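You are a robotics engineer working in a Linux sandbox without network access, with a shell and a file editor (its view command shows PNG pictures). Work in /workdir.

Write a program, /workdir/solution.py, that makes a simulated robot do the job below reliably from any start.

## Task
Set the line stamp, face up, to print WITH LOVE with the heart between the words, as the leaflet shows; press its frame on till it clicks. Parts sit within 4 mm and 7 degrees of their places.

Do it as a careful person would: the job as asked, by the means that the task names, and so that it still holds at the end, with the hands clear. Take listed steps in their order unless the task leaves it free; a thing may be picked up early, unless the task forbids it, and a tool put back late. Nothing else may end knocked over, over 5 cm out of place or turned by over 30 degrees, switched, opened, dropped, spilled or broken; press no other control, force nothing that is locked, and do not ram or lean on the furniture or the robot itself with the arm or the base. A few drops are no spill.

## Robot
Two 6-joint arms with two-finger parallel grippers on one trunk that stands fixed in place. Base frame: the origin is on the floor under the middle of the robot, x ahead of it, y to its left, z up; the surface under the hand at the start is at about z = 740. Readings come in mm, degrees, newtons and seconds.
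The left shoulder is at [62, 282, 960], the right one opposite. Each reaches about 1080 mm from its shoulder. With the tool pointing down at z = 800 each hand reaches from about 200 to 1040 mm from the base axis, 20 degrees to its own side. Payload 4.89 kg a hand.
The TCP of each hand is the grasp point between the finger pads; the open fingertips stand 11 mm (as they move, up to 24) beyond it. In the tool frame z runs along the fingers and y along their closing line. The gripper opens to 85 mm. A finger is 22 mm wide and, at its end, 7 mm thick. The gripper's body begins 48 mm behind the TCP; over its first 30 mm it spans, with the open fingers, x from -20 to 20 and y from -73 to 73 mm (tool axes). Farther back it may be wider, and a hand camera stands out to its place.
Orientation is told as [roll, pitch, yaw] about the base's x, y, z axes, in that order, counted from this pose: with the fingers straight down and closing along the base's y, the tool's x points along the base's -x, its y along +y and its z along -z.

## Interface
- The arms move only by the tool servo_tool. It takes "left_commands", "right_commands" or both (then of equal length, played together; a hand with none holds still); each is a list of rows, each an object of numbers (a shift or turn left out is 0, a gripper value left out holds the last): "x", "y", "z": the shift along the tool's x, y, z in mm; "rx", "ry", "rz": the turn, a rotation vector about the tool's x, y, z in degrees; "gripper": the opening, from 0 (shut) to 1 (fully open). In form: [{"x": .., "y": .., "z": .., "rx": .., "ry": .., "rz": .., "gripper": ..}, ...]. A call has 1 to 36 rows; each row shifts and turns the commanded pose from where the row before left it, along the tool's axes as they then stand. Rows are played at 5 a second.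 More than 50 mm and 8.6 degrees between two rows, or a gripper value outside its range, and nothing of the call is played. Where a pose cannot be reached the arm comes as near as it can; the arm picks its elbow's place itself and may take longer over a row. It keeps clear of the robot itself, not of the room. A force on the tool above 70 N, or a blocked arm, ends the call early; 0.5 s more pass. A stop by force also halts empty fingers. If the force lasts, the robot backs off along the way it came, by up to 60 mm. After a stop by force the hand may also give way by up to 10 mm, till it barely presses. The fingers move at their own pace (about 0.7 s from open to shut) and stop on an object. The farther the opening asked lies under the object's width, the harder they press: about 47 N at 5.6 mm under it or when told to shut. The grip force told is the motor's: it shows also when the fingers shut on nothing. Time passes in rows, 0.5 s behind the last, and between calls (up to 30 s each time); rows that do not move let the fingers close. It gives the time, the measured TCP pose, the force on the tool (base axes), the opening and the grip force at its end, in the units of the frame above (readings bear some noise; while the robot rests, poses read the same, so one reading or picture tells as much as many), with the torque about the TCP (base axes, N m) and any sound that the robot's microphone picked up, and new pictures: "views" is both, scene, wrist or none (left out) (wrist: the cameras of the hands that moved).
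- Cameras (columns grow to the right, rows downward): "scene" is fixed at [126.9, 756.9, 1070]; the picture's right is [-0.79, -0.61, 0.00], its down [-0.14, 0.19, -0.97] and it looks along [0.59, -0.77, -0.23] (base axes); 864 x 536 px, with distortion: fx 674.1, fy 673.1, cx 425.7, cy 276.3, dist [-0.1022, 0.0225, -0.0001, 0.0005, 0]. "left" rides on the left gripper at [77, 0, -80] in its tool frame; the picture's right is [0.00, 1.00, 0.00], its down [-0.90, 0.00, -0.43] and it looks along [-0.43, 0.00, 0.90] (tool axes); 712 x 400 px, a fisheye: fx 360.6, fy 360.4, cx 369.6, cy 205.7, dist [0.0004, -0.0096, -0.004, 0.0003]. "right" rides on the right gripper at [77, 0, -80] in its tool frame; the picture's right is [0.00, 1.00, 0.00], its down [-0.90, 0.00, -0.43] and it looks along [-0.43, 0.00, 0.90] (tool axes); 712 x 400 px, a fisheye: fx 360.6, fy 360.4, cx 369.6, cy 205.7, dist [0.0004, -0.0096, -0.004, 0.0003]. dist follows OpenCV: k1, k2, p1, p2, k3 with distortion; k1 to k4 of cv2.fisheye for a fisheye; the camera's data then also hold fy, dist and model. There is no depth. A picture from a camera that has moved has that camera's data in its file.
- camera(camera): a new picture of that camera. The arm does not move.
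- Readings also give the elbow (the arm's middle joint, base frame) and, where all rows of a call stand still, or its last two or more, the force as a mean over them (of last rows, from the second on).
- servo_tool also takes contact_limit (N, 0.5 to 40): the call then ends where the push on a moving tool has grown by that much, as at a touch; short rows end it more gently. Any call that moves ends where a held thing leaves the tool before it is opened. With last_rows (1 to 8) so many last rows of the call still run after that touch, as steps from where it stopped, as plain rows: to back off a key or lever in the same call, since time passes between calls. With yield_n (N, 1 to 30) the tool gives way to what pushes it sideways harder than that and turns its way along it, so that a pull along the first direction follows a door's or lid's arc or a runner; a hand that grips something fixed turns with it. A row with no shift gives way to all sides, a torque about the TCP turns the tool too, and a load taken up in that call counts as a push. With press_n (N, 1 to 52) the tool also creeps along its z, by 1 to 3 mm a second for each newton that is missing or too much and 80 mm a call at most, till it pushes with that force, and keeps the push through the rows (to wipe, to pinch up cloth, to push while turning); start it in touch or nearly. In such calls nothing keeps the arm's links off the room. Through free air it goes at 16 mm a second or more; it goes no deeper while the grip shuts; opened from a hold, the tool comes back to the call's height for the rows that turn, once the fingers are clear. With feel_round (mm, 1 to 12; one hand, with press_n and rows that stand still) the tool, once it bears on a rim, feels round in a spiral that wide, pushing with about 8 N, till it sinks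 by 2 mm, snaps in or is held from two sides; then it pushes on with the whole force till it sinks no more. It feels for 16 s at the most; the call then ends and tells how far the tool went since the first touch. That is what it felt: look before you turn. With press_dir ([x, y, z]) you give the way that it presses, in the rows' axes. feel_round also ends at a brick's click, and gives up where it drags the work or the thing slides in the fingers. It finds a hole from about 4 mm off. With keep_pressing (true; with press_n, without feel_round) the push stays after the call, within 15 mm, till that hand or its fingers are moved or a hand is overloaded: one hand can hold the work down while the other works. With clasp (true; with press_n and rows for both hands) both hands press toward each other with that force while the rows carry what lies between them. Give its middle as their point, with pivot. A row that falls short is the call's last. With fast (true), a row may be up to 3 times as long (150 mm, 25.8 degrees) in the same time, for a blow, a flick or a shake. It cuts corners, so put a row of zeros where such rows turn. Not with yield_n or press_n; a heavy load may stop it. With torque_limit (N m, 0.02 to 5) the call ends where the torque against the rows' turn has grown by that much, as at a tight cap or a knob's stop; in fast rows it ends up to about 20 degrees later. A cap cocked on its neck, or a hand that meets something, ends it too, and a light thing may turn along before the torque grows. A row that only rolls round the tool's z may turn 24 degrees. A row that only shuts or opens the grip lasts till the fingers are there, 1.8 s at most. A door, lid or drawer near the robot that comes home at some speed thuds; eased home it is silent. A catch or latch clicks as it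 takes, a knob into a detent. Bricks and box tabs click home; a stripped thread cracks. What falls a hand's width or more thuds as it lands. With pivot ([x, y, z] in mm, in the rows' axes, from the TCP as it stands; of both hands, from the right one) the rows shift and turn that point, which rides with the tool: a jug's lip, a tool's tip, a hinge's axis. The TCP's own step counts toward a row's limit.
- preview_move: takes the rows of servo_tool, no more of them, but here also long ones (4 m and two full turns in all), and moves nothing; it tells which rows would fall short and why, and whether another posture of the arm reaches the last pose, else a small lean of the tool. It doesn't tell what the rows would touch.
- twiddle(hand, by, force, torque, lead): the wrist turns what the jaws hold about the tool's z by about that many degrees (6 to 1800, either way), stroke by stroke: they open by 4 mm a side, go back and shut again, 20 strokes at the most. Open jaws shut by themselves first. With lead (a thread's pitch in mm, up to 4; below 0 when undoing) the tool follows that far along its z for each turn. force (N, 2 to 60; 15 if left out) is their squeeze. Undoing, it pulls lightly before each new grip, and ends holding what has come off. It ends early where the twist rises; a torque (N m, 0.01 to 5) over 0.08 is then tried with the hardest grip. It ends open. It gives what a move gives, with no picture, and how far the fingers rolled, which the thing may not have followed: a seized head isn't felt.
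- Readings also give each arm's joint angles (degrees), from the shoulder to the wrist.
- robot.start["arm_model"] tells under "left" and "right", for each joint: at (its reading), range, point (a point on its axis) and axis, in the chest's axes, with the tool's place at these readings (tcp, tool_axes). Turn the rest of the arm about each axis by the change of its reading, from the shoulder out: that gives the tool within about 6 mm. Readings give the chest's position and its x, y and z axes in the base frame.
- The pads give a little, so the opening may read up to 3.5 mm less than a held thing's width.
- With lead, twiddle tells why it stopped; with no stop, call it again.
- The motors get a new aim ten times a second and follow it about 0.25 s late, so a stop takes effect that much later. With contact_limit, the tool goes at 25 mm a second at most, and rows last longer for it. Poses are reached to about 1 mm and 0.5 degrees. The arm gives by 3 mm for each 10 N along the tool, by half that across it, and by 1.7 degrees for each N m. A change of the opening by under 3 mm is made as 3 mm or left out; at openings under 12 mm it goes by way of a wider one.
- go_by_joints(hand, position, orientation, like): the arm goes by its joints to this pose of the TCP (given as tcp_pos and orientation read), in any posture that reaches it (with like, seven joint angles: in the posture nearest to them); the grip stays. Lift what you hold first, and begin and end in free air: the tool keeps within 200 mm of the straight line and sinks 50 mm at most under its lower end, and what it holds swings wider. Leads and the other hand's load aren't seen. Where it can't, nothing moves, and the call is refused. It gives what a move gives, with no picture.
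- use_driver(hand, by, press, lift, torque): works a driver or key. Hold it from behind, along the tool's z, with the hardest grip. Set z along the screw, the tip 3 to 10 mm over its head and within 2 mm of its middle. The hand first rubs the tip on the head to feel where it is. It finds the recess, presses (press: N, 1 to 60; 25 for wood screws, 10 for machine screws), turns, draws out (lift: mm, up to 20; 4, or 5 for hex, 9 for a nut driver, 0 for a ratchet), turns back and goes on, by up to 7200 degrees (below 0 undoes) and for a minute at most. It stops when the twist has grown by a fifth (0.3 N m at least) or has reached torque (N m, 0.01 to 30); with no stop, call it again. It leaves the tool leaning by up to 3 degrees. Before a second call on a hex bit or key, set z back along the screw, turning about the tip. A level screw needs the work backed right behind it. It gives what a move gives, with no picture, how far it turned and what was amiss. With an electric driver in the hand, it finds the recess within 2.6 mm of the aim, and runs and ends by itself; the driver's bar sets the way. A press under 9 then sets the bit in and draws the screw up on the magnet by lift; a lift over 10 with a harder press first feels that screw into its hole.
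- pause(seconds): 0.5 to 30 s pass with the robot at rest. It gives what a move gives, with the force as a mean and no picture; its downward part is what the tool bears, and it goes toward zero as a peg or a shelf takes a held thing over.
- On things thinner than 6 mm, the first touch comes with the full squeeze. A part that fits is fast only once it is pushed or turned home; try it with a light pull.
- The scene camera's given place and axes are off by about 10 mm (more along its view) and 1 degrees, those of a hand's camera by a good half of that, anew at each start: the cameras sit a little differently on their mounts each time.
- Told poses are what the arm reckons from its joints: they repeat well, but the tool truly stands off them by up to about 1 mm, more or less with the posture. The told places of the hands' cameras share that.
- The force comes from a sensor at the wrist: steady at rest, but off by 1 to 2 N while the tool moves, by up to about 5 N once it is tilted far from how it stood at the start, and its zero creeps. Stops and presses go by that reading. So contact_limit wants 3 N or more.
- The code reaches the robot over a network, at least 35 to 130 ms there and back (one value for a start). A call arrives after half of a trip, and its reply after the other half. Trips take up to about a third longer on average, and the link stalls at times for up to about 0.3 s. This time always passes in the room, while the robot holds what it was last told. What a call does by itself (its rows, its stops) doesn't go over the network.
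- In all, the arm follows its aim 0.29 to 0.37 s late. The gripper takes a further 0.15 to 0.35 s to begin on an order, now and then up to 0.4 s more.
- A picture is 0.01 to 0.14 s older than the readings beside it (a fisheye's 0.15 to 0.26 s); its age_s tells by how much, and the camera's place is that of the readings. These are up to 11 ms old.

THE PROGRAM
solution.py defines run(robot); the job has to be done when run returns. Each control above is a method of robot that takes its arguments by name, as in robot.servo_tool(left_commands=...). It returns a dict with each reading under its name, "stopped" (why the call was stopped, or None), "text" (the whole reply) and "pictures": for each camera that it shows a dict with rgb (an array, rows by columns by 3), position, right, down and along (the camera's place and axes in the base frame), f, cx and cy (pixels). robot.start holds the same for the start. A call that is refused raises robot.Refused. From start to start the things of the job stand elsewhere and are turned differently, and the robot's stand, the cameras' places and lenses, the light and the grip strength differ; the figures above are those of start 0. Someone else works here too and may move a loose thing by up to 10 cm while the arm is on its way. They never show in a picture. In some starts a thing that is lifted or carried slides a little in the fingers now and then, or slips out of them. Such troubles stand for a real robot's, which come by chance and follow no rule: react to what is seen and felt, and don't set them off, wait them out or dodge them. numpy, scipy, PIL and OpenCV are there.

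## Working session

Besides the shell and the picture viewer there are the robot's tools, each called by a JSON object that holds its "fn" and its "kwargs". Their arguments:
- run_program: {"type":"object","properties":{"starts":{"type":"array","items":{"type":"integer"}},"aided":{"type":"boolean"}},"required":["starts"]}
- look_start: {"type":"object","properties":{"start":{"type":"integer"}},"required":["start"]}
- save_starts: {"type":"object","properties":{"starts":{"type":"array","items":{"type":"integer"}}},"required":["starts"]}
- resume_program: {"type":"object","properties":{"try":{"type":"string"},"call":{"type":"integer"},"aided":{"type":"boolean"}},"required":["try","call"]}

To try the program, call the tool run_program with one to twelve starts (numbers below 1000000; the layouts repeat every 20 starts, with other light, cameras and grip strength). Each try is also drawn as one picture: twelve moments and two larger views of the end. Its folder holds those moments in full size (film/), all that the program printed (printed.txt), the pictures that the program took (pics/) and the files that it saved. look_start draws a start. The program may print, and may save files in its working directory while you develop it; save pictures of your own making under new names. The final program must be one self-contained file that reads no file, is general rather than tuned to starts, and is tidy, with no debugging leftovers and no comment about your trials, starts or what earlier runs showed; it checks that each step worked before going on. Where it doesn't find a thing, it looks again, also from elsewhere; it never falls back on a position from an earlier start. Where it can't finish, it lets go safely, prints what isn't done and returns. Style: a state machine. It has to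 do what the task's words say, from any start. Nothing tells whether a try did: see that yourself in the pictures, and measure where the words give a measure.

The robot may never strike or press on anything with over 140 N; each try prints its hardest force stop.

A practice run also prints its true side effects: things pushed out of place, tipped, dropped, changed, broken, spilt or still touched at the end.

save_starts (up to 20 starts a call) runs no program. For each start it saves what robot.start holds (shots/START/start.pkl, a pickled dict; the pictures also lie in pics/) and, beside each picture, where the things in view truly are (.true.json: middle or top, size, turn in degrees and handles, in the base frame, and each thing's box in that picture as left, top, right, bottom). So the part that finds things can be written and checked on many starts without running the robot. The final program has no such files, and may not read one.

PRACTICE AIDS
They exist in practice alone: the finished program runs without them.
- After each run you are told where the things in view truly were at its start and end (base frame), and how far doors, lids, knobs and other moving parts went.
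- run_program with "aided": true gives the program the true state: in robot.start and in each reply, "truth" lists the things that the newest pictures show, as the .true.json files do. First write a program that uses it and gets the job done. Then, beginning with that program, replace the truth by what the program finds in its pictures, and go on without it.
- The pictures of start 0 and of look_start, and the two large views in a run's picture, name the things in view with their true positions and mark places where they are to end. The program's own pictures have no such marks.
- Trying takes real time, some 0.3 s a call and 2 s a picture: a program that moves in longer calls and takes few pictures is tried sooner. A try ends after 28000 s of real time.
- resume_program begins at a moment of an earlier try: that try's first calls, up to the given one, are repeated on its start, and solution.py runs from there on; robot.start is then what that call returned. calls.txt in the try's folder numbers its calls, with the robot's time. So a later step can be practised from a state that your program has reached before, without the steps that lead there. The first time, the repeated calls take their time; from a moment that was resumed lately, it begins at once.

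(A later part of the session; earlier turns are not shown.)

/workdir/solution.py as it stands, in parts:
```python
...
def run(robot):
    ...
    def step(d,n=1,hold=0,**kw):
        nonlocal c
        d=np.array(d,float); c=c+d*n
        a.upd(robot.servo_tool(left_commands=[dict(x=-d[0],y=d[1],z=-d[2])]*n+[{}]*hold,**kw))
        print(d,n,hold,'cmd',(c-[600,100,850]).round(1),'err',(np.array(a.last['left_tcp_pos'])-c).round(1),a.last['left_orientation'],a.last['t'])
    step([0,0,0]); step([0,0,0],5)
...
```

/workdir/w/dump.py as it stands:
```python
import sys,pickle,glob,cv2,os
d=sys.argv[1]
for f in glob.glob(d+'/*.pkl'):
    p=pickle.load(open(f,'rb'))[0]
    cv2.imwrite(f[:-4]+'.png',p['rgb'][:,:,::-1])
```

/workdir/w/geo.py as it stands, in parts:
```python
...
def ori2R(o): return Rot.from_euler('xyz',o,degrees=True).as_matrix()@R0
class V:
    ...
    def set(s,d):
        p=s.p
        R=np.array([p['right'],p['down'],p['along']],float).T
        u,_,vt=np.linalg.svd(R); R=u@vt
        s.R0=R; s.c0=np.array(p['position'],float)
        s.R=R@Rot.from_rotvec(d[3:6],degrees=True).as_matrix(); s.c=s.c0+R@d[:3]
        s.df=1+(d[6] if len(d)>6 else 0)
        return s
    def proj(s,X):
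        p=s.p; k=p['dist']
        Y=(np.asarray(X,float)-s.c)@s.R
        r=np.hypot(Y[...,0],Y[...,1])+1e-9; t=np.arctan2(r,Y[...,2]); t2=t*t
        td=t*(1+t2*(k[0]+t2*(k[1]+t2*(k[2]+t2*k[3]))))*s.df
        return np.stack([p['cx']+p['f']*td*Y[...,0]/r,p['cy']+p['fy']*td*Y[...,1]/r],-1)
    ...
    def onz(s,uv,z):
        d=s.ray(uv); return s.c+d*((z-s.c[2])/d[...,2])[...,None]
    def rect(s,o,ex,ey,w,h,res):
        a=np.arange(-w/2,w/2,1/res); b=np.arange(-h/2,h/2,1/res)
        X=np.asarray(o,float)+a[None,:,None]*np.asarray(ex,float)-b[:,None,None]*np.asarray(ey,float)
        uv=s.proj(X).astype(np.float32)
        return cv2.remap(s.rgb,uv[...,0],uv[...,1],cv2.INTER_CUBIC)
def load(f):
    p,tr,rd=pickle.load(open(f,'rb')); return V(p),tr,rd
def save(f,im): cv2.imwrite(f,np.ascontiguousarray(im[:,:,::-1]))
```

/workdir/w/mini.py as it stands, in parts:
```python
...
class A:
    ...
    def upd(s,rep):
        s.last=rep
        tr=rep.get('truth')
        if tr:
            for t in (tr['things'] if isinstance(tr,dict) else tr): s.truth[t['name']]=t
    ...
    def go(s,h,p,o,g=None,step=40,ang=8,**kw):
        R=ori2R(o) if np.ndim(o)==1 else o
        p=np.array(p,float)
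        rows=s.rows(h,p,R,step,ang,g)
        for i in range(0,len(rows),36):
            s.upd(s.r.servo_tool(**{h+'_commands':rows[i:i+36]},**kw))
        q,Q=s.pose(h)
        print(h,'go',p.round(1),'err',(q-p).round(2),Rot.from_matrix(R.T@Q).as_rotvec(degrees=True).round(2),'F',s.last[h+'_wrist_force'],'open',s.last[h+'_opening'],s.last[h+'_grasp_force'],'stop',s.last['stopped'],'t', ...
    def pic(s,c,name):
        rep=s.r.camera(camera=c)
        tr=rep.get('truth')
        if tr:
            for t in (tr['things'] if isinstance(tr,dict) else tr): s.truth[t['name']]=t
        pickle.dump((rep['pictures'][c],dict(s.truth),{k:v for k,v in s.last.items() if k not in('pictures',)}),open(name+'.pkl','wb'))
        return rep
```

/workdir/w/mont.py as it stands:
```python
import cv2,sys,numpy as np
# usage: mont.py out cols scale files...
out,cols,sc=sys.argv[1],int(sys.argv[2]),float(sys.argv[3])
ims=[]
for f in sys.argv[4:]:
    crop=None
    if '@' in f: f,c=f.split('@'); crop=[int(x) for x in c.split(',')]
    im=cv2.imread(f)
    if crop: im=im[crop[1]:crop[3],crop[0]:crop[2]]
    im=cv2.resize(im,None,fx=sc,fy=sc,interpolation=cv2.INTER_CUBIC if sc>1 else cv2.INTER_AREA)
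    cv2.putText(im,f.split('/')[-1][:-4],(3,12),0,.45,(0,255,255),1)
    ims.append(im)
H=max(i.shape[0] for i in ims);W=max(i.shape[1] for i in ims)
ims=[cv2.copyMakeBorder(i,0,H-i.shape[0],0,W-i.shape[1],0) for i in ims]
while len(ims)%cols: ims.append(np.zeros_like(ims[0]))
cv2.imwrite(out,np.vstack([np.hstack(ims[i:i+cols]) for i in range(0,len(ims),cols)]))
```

```bash
cd /workdir/w; cat > t2.py <<'EOF'
from geo import *
import glob
np.set_printoptions(precision=2,suppress=True,linewidth=200)
for D in ['../runs/004_start9/','../runs/003_start3/']:
  for h in ['left','right']:
    A=[];b=[]
    for f in sorted(glob.glob(D+'*.pkl')):
        n=f.split('/')[-1]
        hh='right' if (n[0]=='f' and n[1]!='i') else 'left'
        if hh!=h: continue
        v,tr,rd=load(f); R=ori2R(rd[h+'_orientation'])
        b.append(v.c-rd[h+'_tcp_pos']-R@[76.9,0,-80])
    b=np.array(b); print(D,h,b.mean(0),b.std(0),abs(b-b.mean(0)).max(0))
for s in range(20):
    st=pickle.load(open(f'../shots/{s}/start.pkl','rb'))
    o=[]
    for h in ['left','right']:
        p=st['pictures'][h]; R=ori2R(st[h+'_orientation'])
        o.append((p['position']-st[h+'_tcp_pos']-R@[76.9,0,-80],np.array(st['arm_model'][h]['tcp'])+st['chest position']-st[h+'_tcp_pos'],p['f'],p['cx'],p['cy']))
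    if s<8: print(s,*o[0],*o[1])
ims=[]
for s in range(20):
    for h in ['left','right']:
        ims.append(cv2.imread(f'../shots/{s}/pics/000_{h}.png')[220:400,100:640])
ims=[cv2.resize(i,None,fx=.7,fy=.7,interpolation=cv2.INTER_AREA) for i in ims]
cv2.imwrite('a.png',np.vstack([np.hstack(ims[i*5:i*5+5]) for i in range(8)]))
EOF
python3 t2.py
```

```text
../runs/004_start9/ left [0.37 0.7  0.49] [0.13 0.17 0.12] [0.32 0.36 0.31]
../runs/004_start9/ right [ 0.06 -0.53  0.01] [0.17 0.1  0.11] [0.29 0.17 0.16]
../runs/003_start3/ left [-0.14  0.7   0.42] [0.14 0.23 0.17] [0.27 0.5  0.28]
../runs/003_start3/ right [ 0.51 -0.15 -0.21] [0.11 0.15 0.45] [0.11 0.15 0.45]
0 [-1.2  0.6  0.6] [ 0.3 -0.1 -0.2] 360.6 369.6 205.7 [0.96 0.   0.07] [ 0.3 -0.3  0. ] 360.6 369.6 205.7
1 [-0.9 -0.3  0.5] [ 0.2 -0.2  0.1] 360.6 369.6 205.7 [0.44 0.3  0.03] [ 0.  -0.4  0.2] 360.6 369.6 205.7
2 [ 0.7 -0.6  0.6] [ 0.3 -0.2 -0.1] 360.6 369.6 205.7 [-0.6  0.2  0. ] [ 0.1 -0.2 -0.1] 360.6 369.6 205.7
3 [-0.2   0.92  0.4 ] [ 0.2 -0.1  0. ] 360.6 369.6 205.7 [ 0.3 -0.3  0.2] [ 0.2 -0.2  0. ] 360.6 369.6 205.7
4 [ 1.1 -0.4  0.6] [-0.1 -0.1  0.1] 360.6 369.6 205.7 [-0.5 -0.6 -0.2] [ 0.1  0.1 -0.2] 360.6 369.6 205.7
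5 [ 0.3 -0.8  0.6] [0.1 0.  0. ] 360.6 369.6 205.7 [-0.7  0.5  0.1] [ 0.  -0.2 -0.1] 360.6 369.6 205.7
6 [0.2 1.3 0.6] [-0.3  0.1  0. ] 360.6 369.6 205.7 [ 0.34 -1.04  0.03] [-0.1  0.1  0.1] 360.6 369.6 205.7
7 [-0.2  0.9  0.3] [0.  0.  0.3] 360.6 369.6 205.7 [ 0.64 -0.54  0.23] [ 0.  -0.2  0.3] 360.6 369.6 205.7
```

View /workdir/w/a.png

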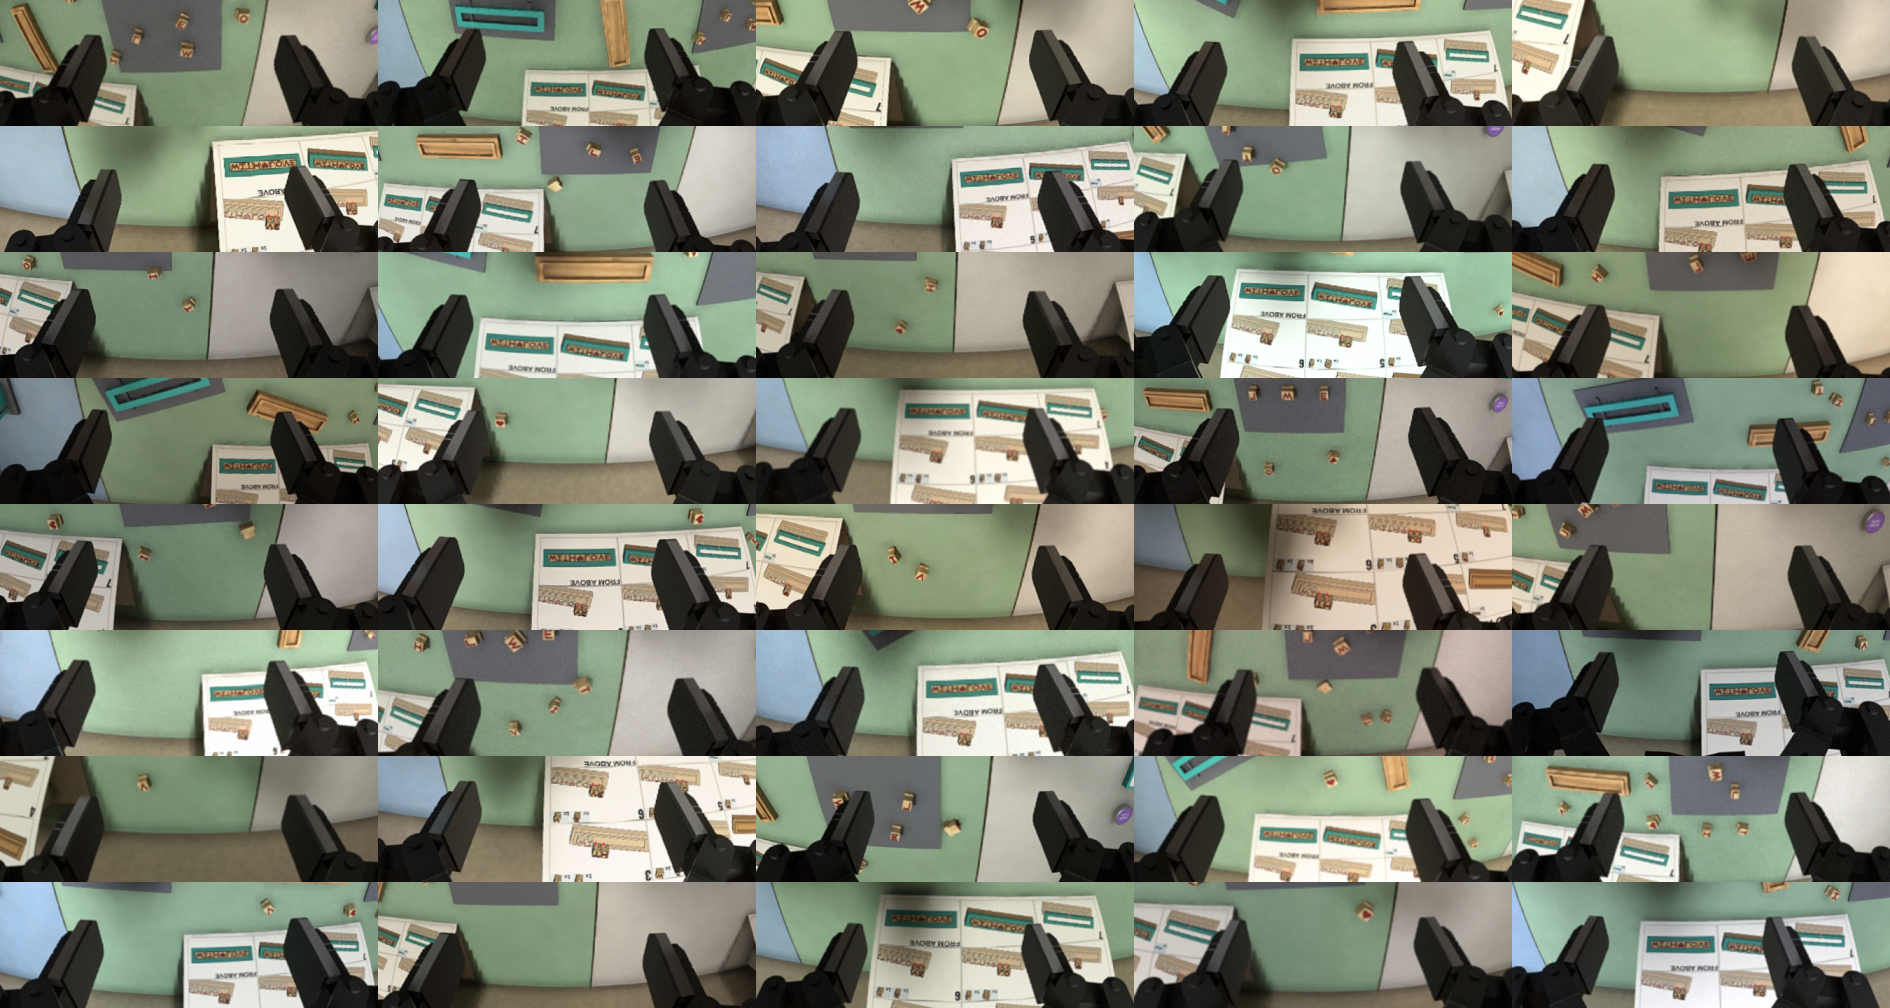

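```bash
cd /workdir/w; cat > t3.py <<'EOF'
from geo import *
D='../runs/004_start9/'
d=np.array([1.069,3.147,-.915,-.313,-.49,.446])
def grid(im,w,h,res,step=5,ox=0,oy=0):
    im=np.clip(255*(im/255.)**.6,0,255).astype(np.uint8).copy()
    for x in np.arange(-100,101,1):
        c=int(round((x-ox+w/2)*res))
        if 0<=c<im.shape[1]:
            cv2.line(im,(c,0),(c,12 if x%step==0 else 5),(0,0,255),1)
            if x%step==0: cv2.putText(im,str(x),(c-8,24),0,.35,(0,0,255),1)
    for y in np.arange(-100,101,1):
        r=int(round((h/2-(y-oy))*res))
        if 0<=r<im.shape[0]:
            cv2.line(im,(0,r),(12 if y%step==0 else 5,r),(0,0,255),1)
            if y%step==0: cv2.putText(im,str(y),(14,r+4),0,.35,(0,0,255),1)
    return im
if __name__=='__main__':
  M=np.array([772.37,-17.3,740.5]); ex=np.array([0,-1.,0]); ey=np.array([1.,0,0])
  out=[]
  # top plane views near +x end
  for n,sx in [('m9',1),('m13',1),('m12',1)]:
    v,_,_=load(D+n+'.pkl'); v.set(d)
    print(n,(v.c-M)@ex,(v.c-M)@ey,v.c[2]-M[2])
    out.append(grid(v.rect(M+ex*75+[0,0,24],ex,ey,50,56,12),50,56,12,ox=75))
  o2=[]
  for n in ['m10','m14','m11']:
    v,_,_=load(D+n+'.pkl'); v.set(d)
    print(n,(v.c-M)@ex,(v.c-M)@ey,v.c[2]-M[2])
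    o2.append(grid(v.rect(M-ex*75+[0,0,24],ex,ey,50,56,12),50,56,12,ox=-75))
  save('a.png',np.vstack([np.hstack(out),np.hstack(o2)]))
EOF
python3 t3.py
```

```text
m9 58.53465868133452 -55.620142872803285 145.67872507009656
m13 14.64193780735091 0.9059205319179 145.58241374492275
m12 125.43629061722096 -55.634754519821854 126.94085918125143
m10 -61.464642013940534 -55.519973645377604 146.17887660132646
m14 -14.75444458542102 -0.7301234033158153 144.97610549993317
m11 -126.21190419733219 -54.097265200998436 127.04197676488309
```

View /workdir/w/a.png

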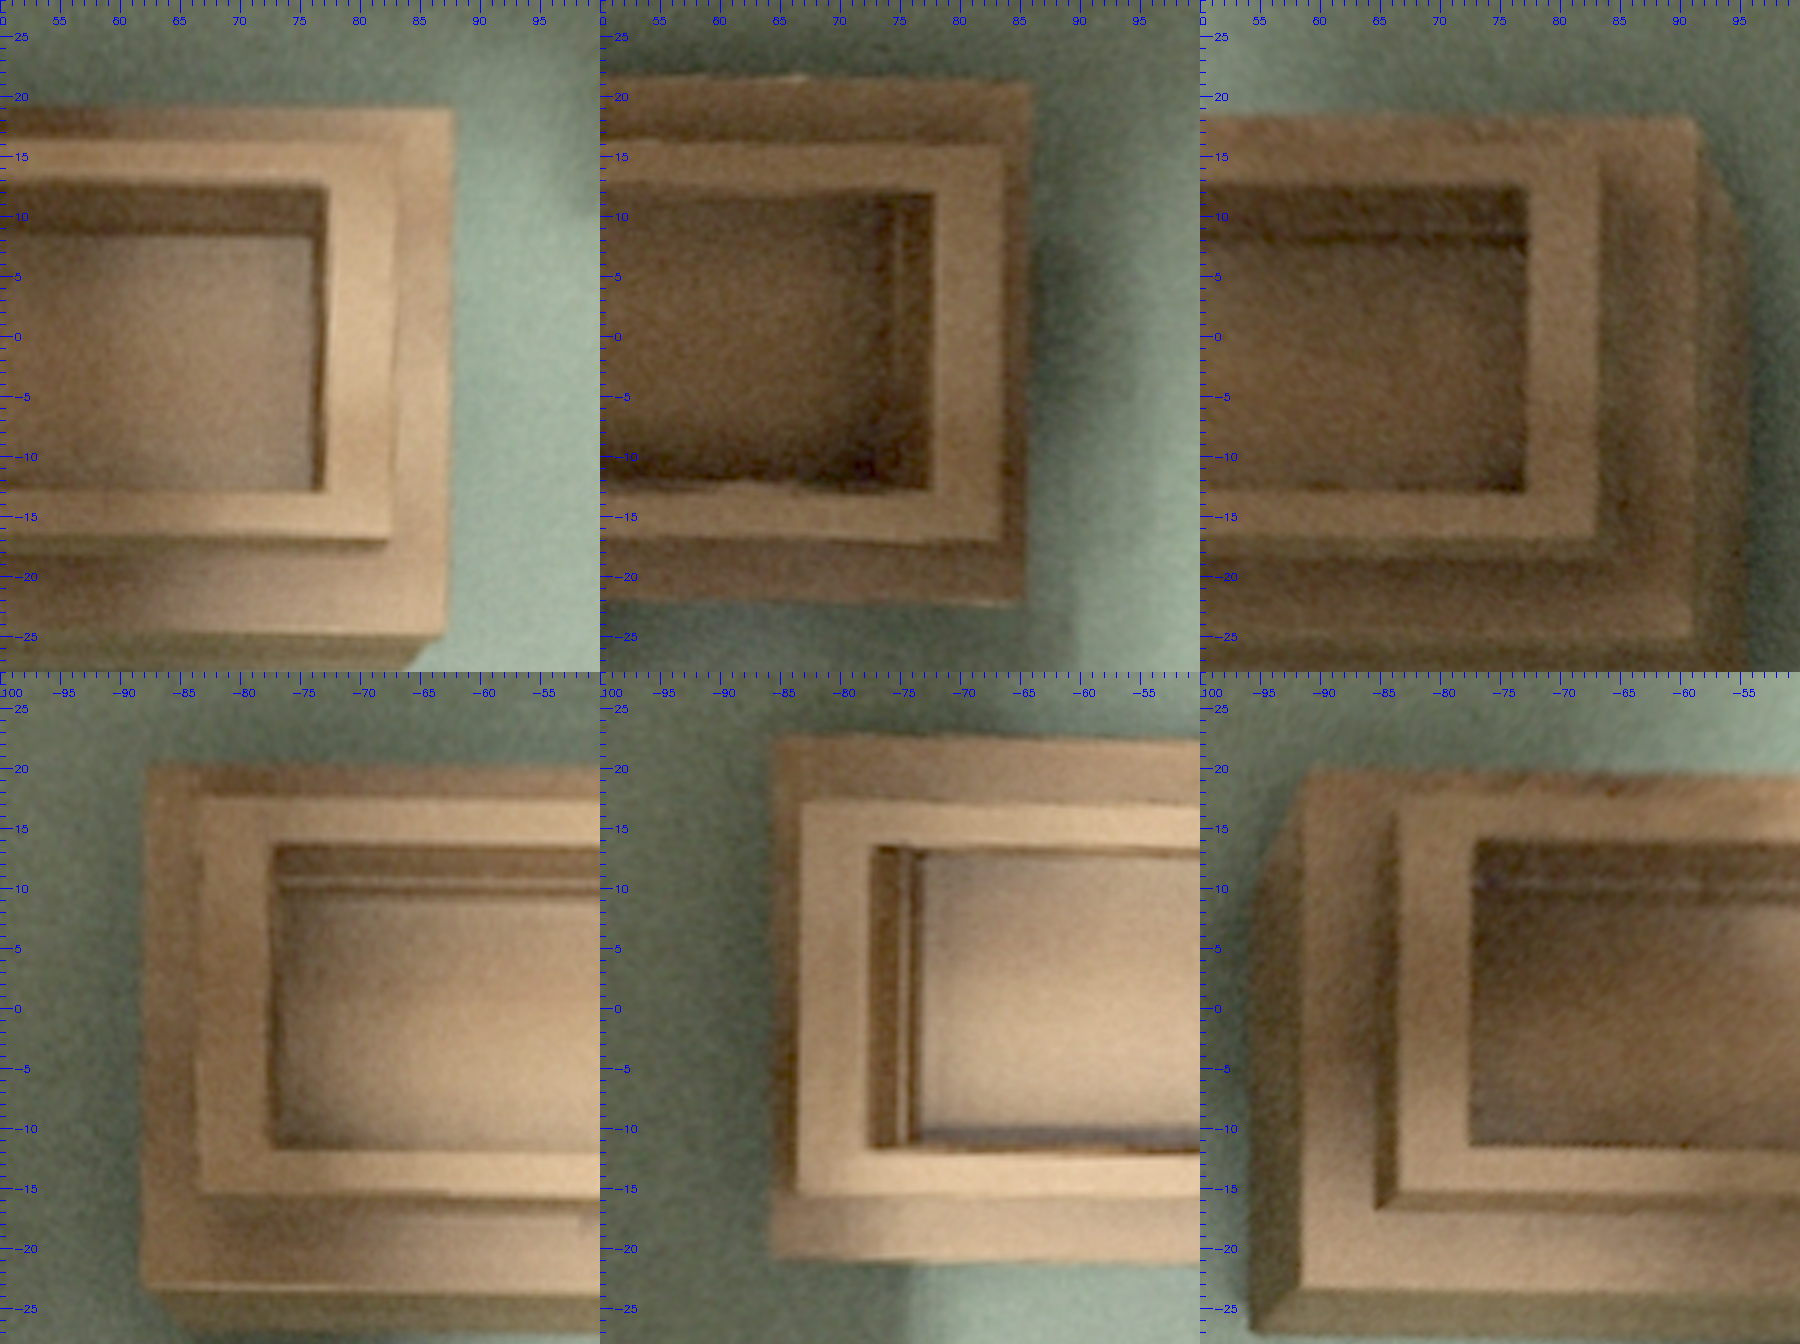

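```bash
cd /workdir; cat w/mini.py > solution.py; cat >> solution.py <<'EOF'
def look(a,h,target,yaw,pitch,dist,name,g=None):
    R=ori2R([0,pitch,yaw])
    ax=np.array([-.43,0,.90]); ax/=np.linalg.norm(ax)
    p=np.array(target,float)-R@(np.array([77,0,-80.])+ax*dist)
    a.go(h,p,R,g=g)
    a.upd(a.r.servo_tool(**{h+'_commands':[{}]}))
    a.pic(h,name)
def run(robot):
    a=A(robot)
    T=dict(a.truth)
    a.go('right',[450,-550,1000],[0,0,0])
    a.go('left',[550,200,900],[0,0,0])
    for n in T:
        if 'type block' in n:
            c=np.array(T[n]['centre'])+[0,0,12]
            k=n.split()[1] if 'letter' in n else 'heart'
            for j,(yaw,pitch,d) in enumerate([(0,0,125),(-75,0,125),(75,0,125)]):
                if c[0]>740 and j>0: yaw*=.6
                look(a,'left',c,yaw,pitch,d,f'b_{k}{j}')
    a.go('left',[550,200,900],[0,0,0]); a.pic('left','fing'); 
    a.go('left',[600,200,800],[0,0,90]); a.pic('scene','sc0')
    a.go('right',[600,-50,830],[0,0,90]); a.pic('right','hand0')
    a.go('right',[600,0,830],[0,-60,90]); a.pic('right','hand1')
    a.go('left',[600,200,800],[0,0,0],g=.3); a.pic('right','hand2'); a.pic('scene','sc1')
    a.go('left',[600,200,800],[0,0,90],g=.3); a.pic('right','hand3')
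    a.go('left',[600,200,800],[0,0,90],g=1); a.pic('right','hand4')
EOF
```

```text
(no output)
```

{"fn": "run_program", "kwargs": {"starts": [18], "aided": true}}

```text
start 18: the program ran to its end; ended at 143 s after 98 calls; force stops 0; side effects: none; picture: runs/006_start18/film.png
truly, at the start (base frame, mm): stamp mount middle [637.0, 10.0, 752.0], turned 142.0 degrees; letter w type block middle [615.0, 322.0, 758.0], turned 135.0 degrees; letter i type block middle [617.0, 434.0, 752.0], turned 167.0 degrees; letter t type block middle [458.0, 50.0, 752.0], turned -93.0 degrees; letter h type block middle [580.0, 144.0, 752.0], turned 79.0 degrees; heart type block middle [521.0, 107.0, 752.0], turned 103.0 degrees; letter l type block middle [596.0, 279.0, 758.0], turned 51.0 degrees; letter o type block middle [652.0, 144.0, 752.0], turned -137.0 degrees; letter v type block middle [440.0, 443.0, 752.0], turned 91.0 degrees; letter e type block middle [609.0, 367.0, 758.0], turned -90.0 degrees; stamp frame middle [637.0, -286.0, 757.0], turned -94.0 degrees; line stamp leaflet middle [862.0, -27.0, 873.0], turned -91.0 degrees; frame rest middle [637.0, -286.0, 746.0], turned -94.0 degrees; type board middle [609.0, 299.0, 743.0], turned -90.0 degrees
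truly, at the end (base frame, mm): stamp mount middle [637.0, 10.0, 752.0], turned 142.0 degrees; letter w type block middle [615.0, 322.0, 758.0], turned 135.0 degrees; letter i type block middle [617.0, 434.0, 752.0], turned 167.0 degrees; letter t type block middle [458.0, 50.0, 752.0], turned -93.0 degrees; letter h type block middle [580.0, 144.0, 752.0], turned 79.0 degrees; heart type block middle [521.0, 107.0, 752.0], turned 103.0 degrees; letter l type block middle [596.0, 279.0, 758.0], turned 51.0 degrees; letter o type block middle [652.0, 144.0, 752.0], turned -137.0 degrees; letter v type block middle [440.0, 443.0, 752.0], turned 91.0 degrees; letter e type block middle [609.0, 367.0, 758.0], turned -90.0 degrees; stamp frame middle [637.0, -286.0, 757.0], turned -94.0 degrees; type board middle [609.0, 299.0, 743.0], turned -90.0 degrees; line stamp leaflet middle [862.0, -27.0, 873.0], turned -91.0 degrees; frame rest middle [637.0, -286.0, 746.0], turned -94.0 degrees
0.1] open 85.1 0.0 stop None t 59.7
left go [527.   84.7 796.8] err [-0.48  0.32 -0.09] [ 0.1 -0.2  0.2] F [0.3, 0.0, 0.2] open 85.1 0.0 stop None t 63.5
left go [527.  129.3 796.8] err [-0.28 -0.22 -0.39] [ 0.   0.  -0.1] F [0.1, -0.9, -0.4] open 85.1 0.0 stop None t 69.0
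left go [619.1 279.  802.8] err [-0.21 -0.2   0.31] [0.  0.1 0. ] F [-0.2, -0.8, 0.1] open 85.1 0.0 stop None t 72.8
left go [602.  256.7 802.8] err [ 0.72  0.92 -0.29] [-0.   0.1  0.1] F [0.4, -0.4, -0.4] open 85.1 0.1 stop None t 76.5
left go [602.  301.3 802.8] err [ 0.32 -0.22  0.11] [0.1 0.  0.3] F [-0.2, -0.6, 0.2] open 85.1 0.0 stop None t 82.1
left go [675.1 144.  796.8] err [-0.31 -0.2  -0.19] [-0.4  0.2 -0.3] F [0.0, -0.6, 0.2] open 85.1 0.1 stop None t 85.9
left go [658.  121.7 796.8] err [ 0.22  0.12 -0.39] [0.  0.  0.1] F [0.1, -0.5, 0.2] open 85.1 0.0 stop None t 89.6
left go [658.  166.3 796.8] err [-0.18  0.18 -0.29] [ 0.2 -0.   0. ] F [0.0, -0.8, 0.2] open 85.1 0.1 stop None t 95.2
left go [463.1 443.  796.8] err [ 0.09 -0.2  -0.19] [ 0.1 -0.2 -0.1] F [-0.4, -0.1, 0.4] open 85.1 0.0 stop None t 98.9
left go [446.  420.7 796.8] err [ 0.52  0.62 -0.09] [ 0.1 -0.   0. ] F [0.5, 0.2, 0.5] open 85.1 0.0 stop None t 102.7
left go [446.  465.3 796.8] err [ 0.42 -0.12 -0.19] [0.3 0.2 0.5] F [0.2, -1.2, 0.4] open 85.1 0.2 stop None t 108.2
left go [632.1 367.  802.8] err [ 0.19  1.3  -1.09] [-0.1  0.5 -0.3] F [0.1, -0.5, 0.4] open 85.1 0.0 stop None t 112.0
left go [615.  344.7 802.8] err [-0.18  0.62 -0.29] [-0.1 -0.1 -0. ] F [0.7, -0.1, 0.3] open 85.1 0.1 stop None t 115.7
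left go [615.  389.3 802.8] err [ 0.52 -0.42 -0.09] [-0.1 -0.1  0.1] F [0.0, -0.9, 0.1] open 85.1 0.1 stop None t 121.3
left go [550. 200. 900.] err [-0.6  0.1  0.5] [-0.2 -0.1 -0.1] F [0.1, -1.0, -0.1] open 85.1 0.0 stop None t 125.0
left go [600. 200. 800.] err [ 0.4 -0.6 -0.6] [-0.2  0.2  0.1] F [-0.1, -0.6, 0.1] open 85.1 0.1 stop None t 128.3
right go [600. -50. 830.] err [ 0.1  0.  -0.8] [-0.1 -0.1 -0.2] F [0.1, -0.2, 0.2] open 85.1 0.0 stop None t 131.9
right go [600.   0. 830.] err [ 0.3 -0.2  0.5] [ 0.1  0.2 -0. ] F [1.4, 1.0, 1.3] open 85.1 0.1 stop None t 134.4
left go [600. 200. 800.] err [-0.5  0.3 -0.8] [ 0.1 -0.3 -0.2] F [0.3, -0.2, -0.2] open 26.0 0.1 stop None t 137.6
left go [600. 200. 800.] err [-0.1 -0.1  1. ] [ 0.  -0.4  0.2] F [0.2, -0.5, 0.5] open 26.0 0.1 stop None t 140.9
left go [600. 200. 800.] err [-0.1  0.3 -0.3] [-0.1  0.3 -0.3] F [0.0, -0.7, 0.5] open 85.1 0.0 stop None t 142.6
```

```bash
cd /workdir/w; python3 dump.py ../runs/006_start18 2>&1 | tail -1; D=../runs/006_start18; python3 mont.py b.png 2 1.2 $D/hand1.png $D/hand2.png $D/hand3.png $D/hand4.png; cat > t4.py <<'EOF'
from geo import *
from t3 import grid
D='../runs/006_start18/'
K=['w','i','t','h','heart','l','o','v','e']
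_,tr,_=load(D+'b_e2.pkl')
B=[tr['heart type block' if k=='heart' else f'letter {k} type block'] for k in K]
obs=[];Vs=[]
for n in [f'b_{k}{j}' for k in K for j in range(3)]+['fing']:
    v,_,_=load(D+n+'.pkl'); Vs.append(v)
    im=cv2.GaussianBlur(v.rgb.astype(np.float32),(0,0),.7)+6
    red=np.log(im[...,0]/im[...,1])
    m=(red>.62)&(np.log(im[...,1]/im[...,2])<.3)
    lab,k=ndi.label(m)
    for j,t in enumerate(B):
        X=np.array(t['centre'])+[0,0,12]; uv=v.proj(X)
        if not(25<uv[0]<690 and 35<uv[1]<250): continue
        best=None
        for i in range(1,k+1):
            yy,xx=np.nonzero(lab==i)
            if len(xx)<40: continue
            P=v.onz(np.c_[xx,yy],X[2]); w=np.linalg.norm(P-v.c,axis=1)**3
            c=(P*w[:,None]).sum(0)/w.sum()
            if np.linalg.norm(c-X)<15 and (best is None or len(xx)>best[0]): best=(len(xx),v.proj(c))
        if best: obs.append((len(Vs)-1,j,best[1]))
def res(x):
    for v in Vs: v.set(x[:7])
    P=x[7:].reshape(-1,3)
    return np.concatenate([Vs[i].proj(P[j])-uv for i,j,uv in obs]+[(P[:,2]-np.array([t['centre'][2]+11.8 for t in B]))*.5])
x0=np.r_[np.zeros(7),np.array([np.array(t['centre'])+[0,0,12] for t in B]).ravel()]
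r=least_squares(res,x0,loss='soft_l1',f_scale=.5); res(r.x)
print(len(obs),r.x[:7].round(3).tolist()); print(np.median(abs(r.fun[:2*len(obs)])))
out=[]
for j,t in enumerate(B):
    a=np.radians(t['yaw']); ex=np.array([np.cos(a),np.sin(a),0]); ey=np.array([-np.sin(a),np.cos(a),0])
    ims=[Vs[3*j+i].rect(np.array(t['centre'])+[0,0,12.3],ex,ey,28,26,18).astype(float) for i in range(3)]
    out.append(grid(np.mean(ims,0),28,26,18))
save('a.png',np.vstack([np.hstack(out[i*3:i*3+3]) for i in range(3)]))
EOF
python3 t4.py
```

```text
51 [7.088, -4.737, 7.381, -0.183, 0.194, 0.625, 0.004]
0.25728321456219305
```

View /workdir/w/a.png

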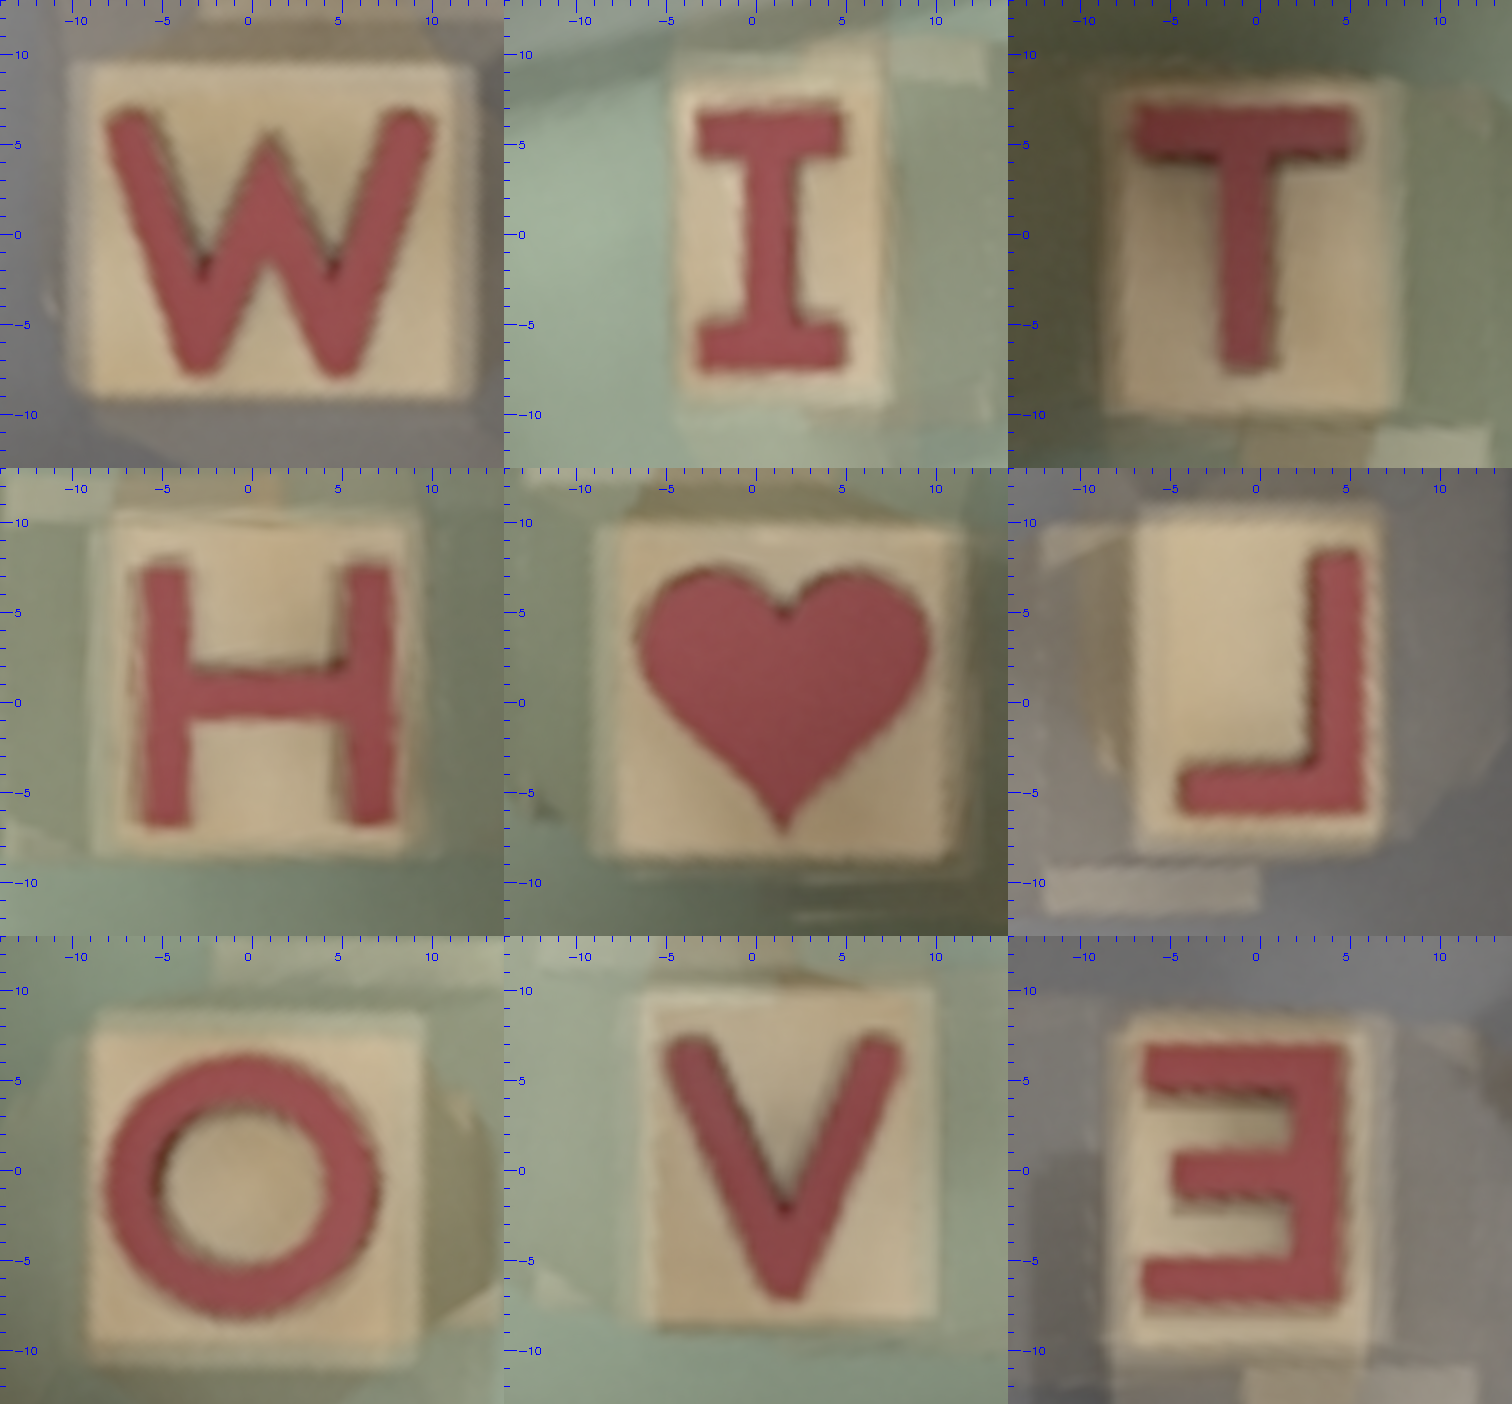

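View /workdir/w/b.png

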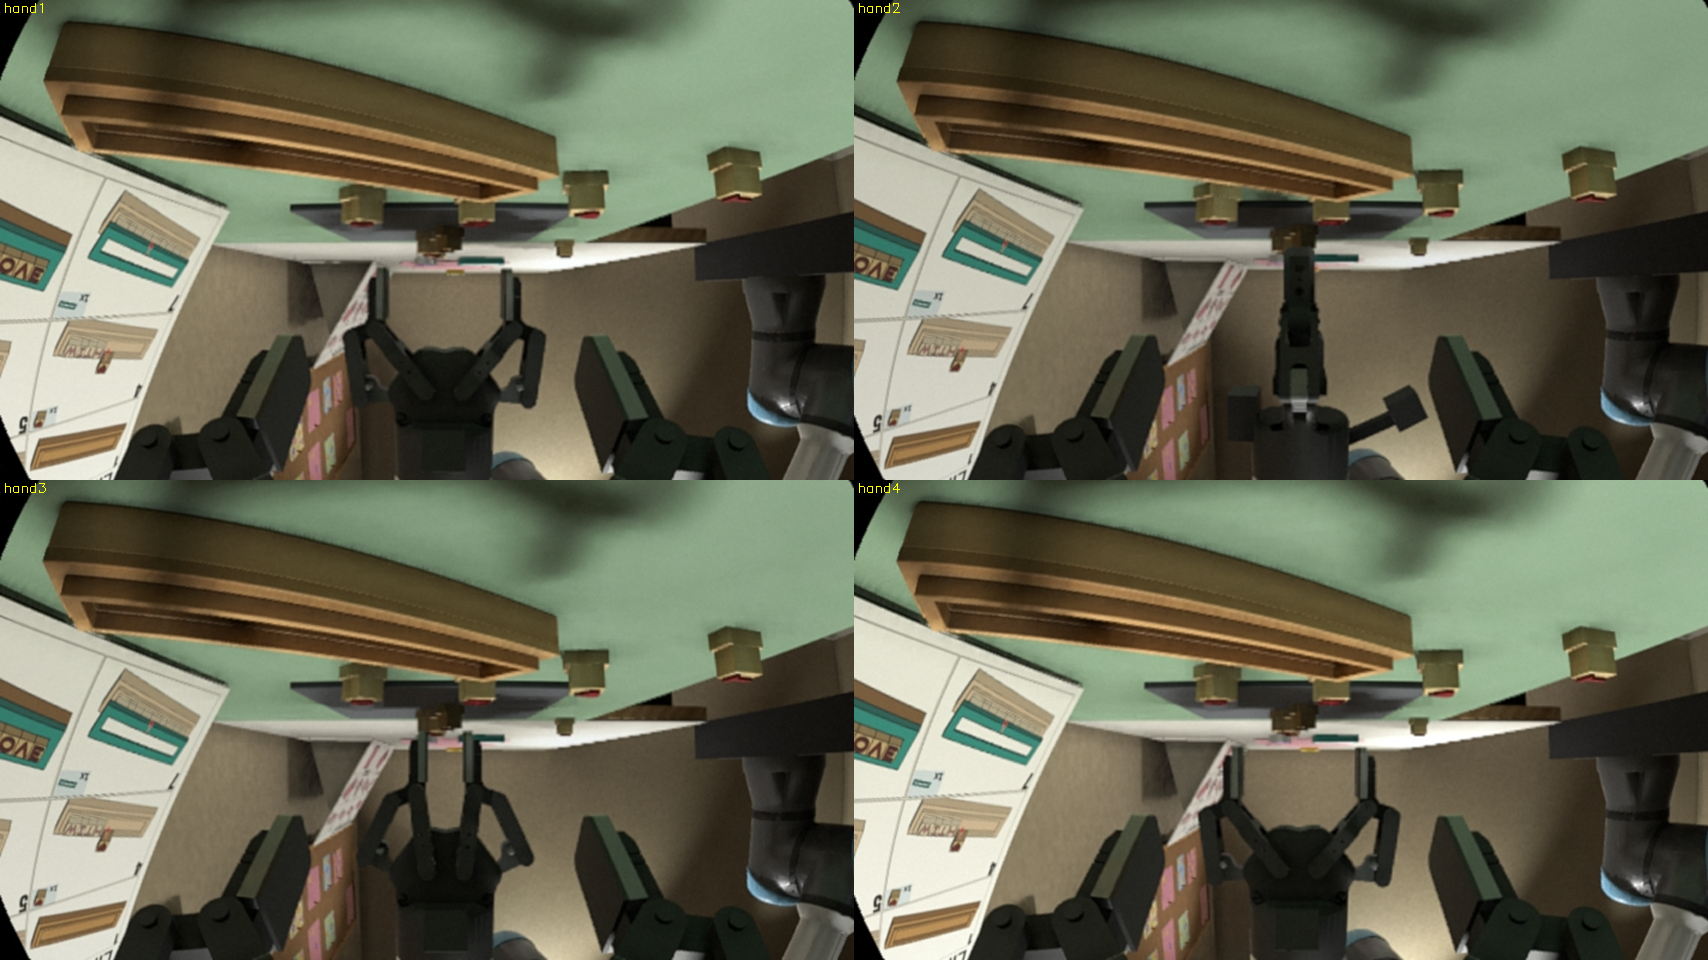

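```bash
cd /workdir/w; cat > t5.py <<'EOF'
from geo import *
from t3 import grid
D='../runs/006_start18/'
out=[]
for n in ['hand1','hand2','hand3']:
    v,_,rd=load(D+n+'.pkl')
    p=np.array(rd['left_tcp_pos'])
    im=v.rect(p+[0,0,55],[1,0,0],[0,0,1],220,190,2.8)
    im=np.clip(255*(im/255.)**.6,0,255).astype(np.uint8).copy()
    for x in range(-100,101,20):
        c=int((x+110)*2.8); cv2.line(im,(c,0),(c,600),(0,0,255),1); cv2.putText(im,str(x),(c+2,12),0,.4,(255,255,0),1)
    for z in range(-40,151,20):
        r=int((150-z)*2.8); cv2.line(im,(0,r),(700,r),(0,0,255),1); cv2.putText(im,str(z),(2,r-2),0,.4,(255,255,0),1)
    out.append(im)
D='../runs/004_start9/'
o2=[]
a=np.radians(-79); ex=np.array([np.cos(a),np.sin(a),0]); ey=np.array([-np.sin(a),np.cos(a),0])
for n in ['f0','f1','f4']:
    v,_,rd=load(D+n+'.pkl')
    o2.append(grid(v.rect(np.array([704,-335,762])-70*ex,ex,ey,220*2.8/9,62,9),220*2.8/9,62,9,ox=-70)[:,:616])
save('a.png',np.vstack([np.hstack([o[:,:616] for o in out]),np.hstack(o2)]))
EOF
python3 t5.py
```

```text
(no output)
```

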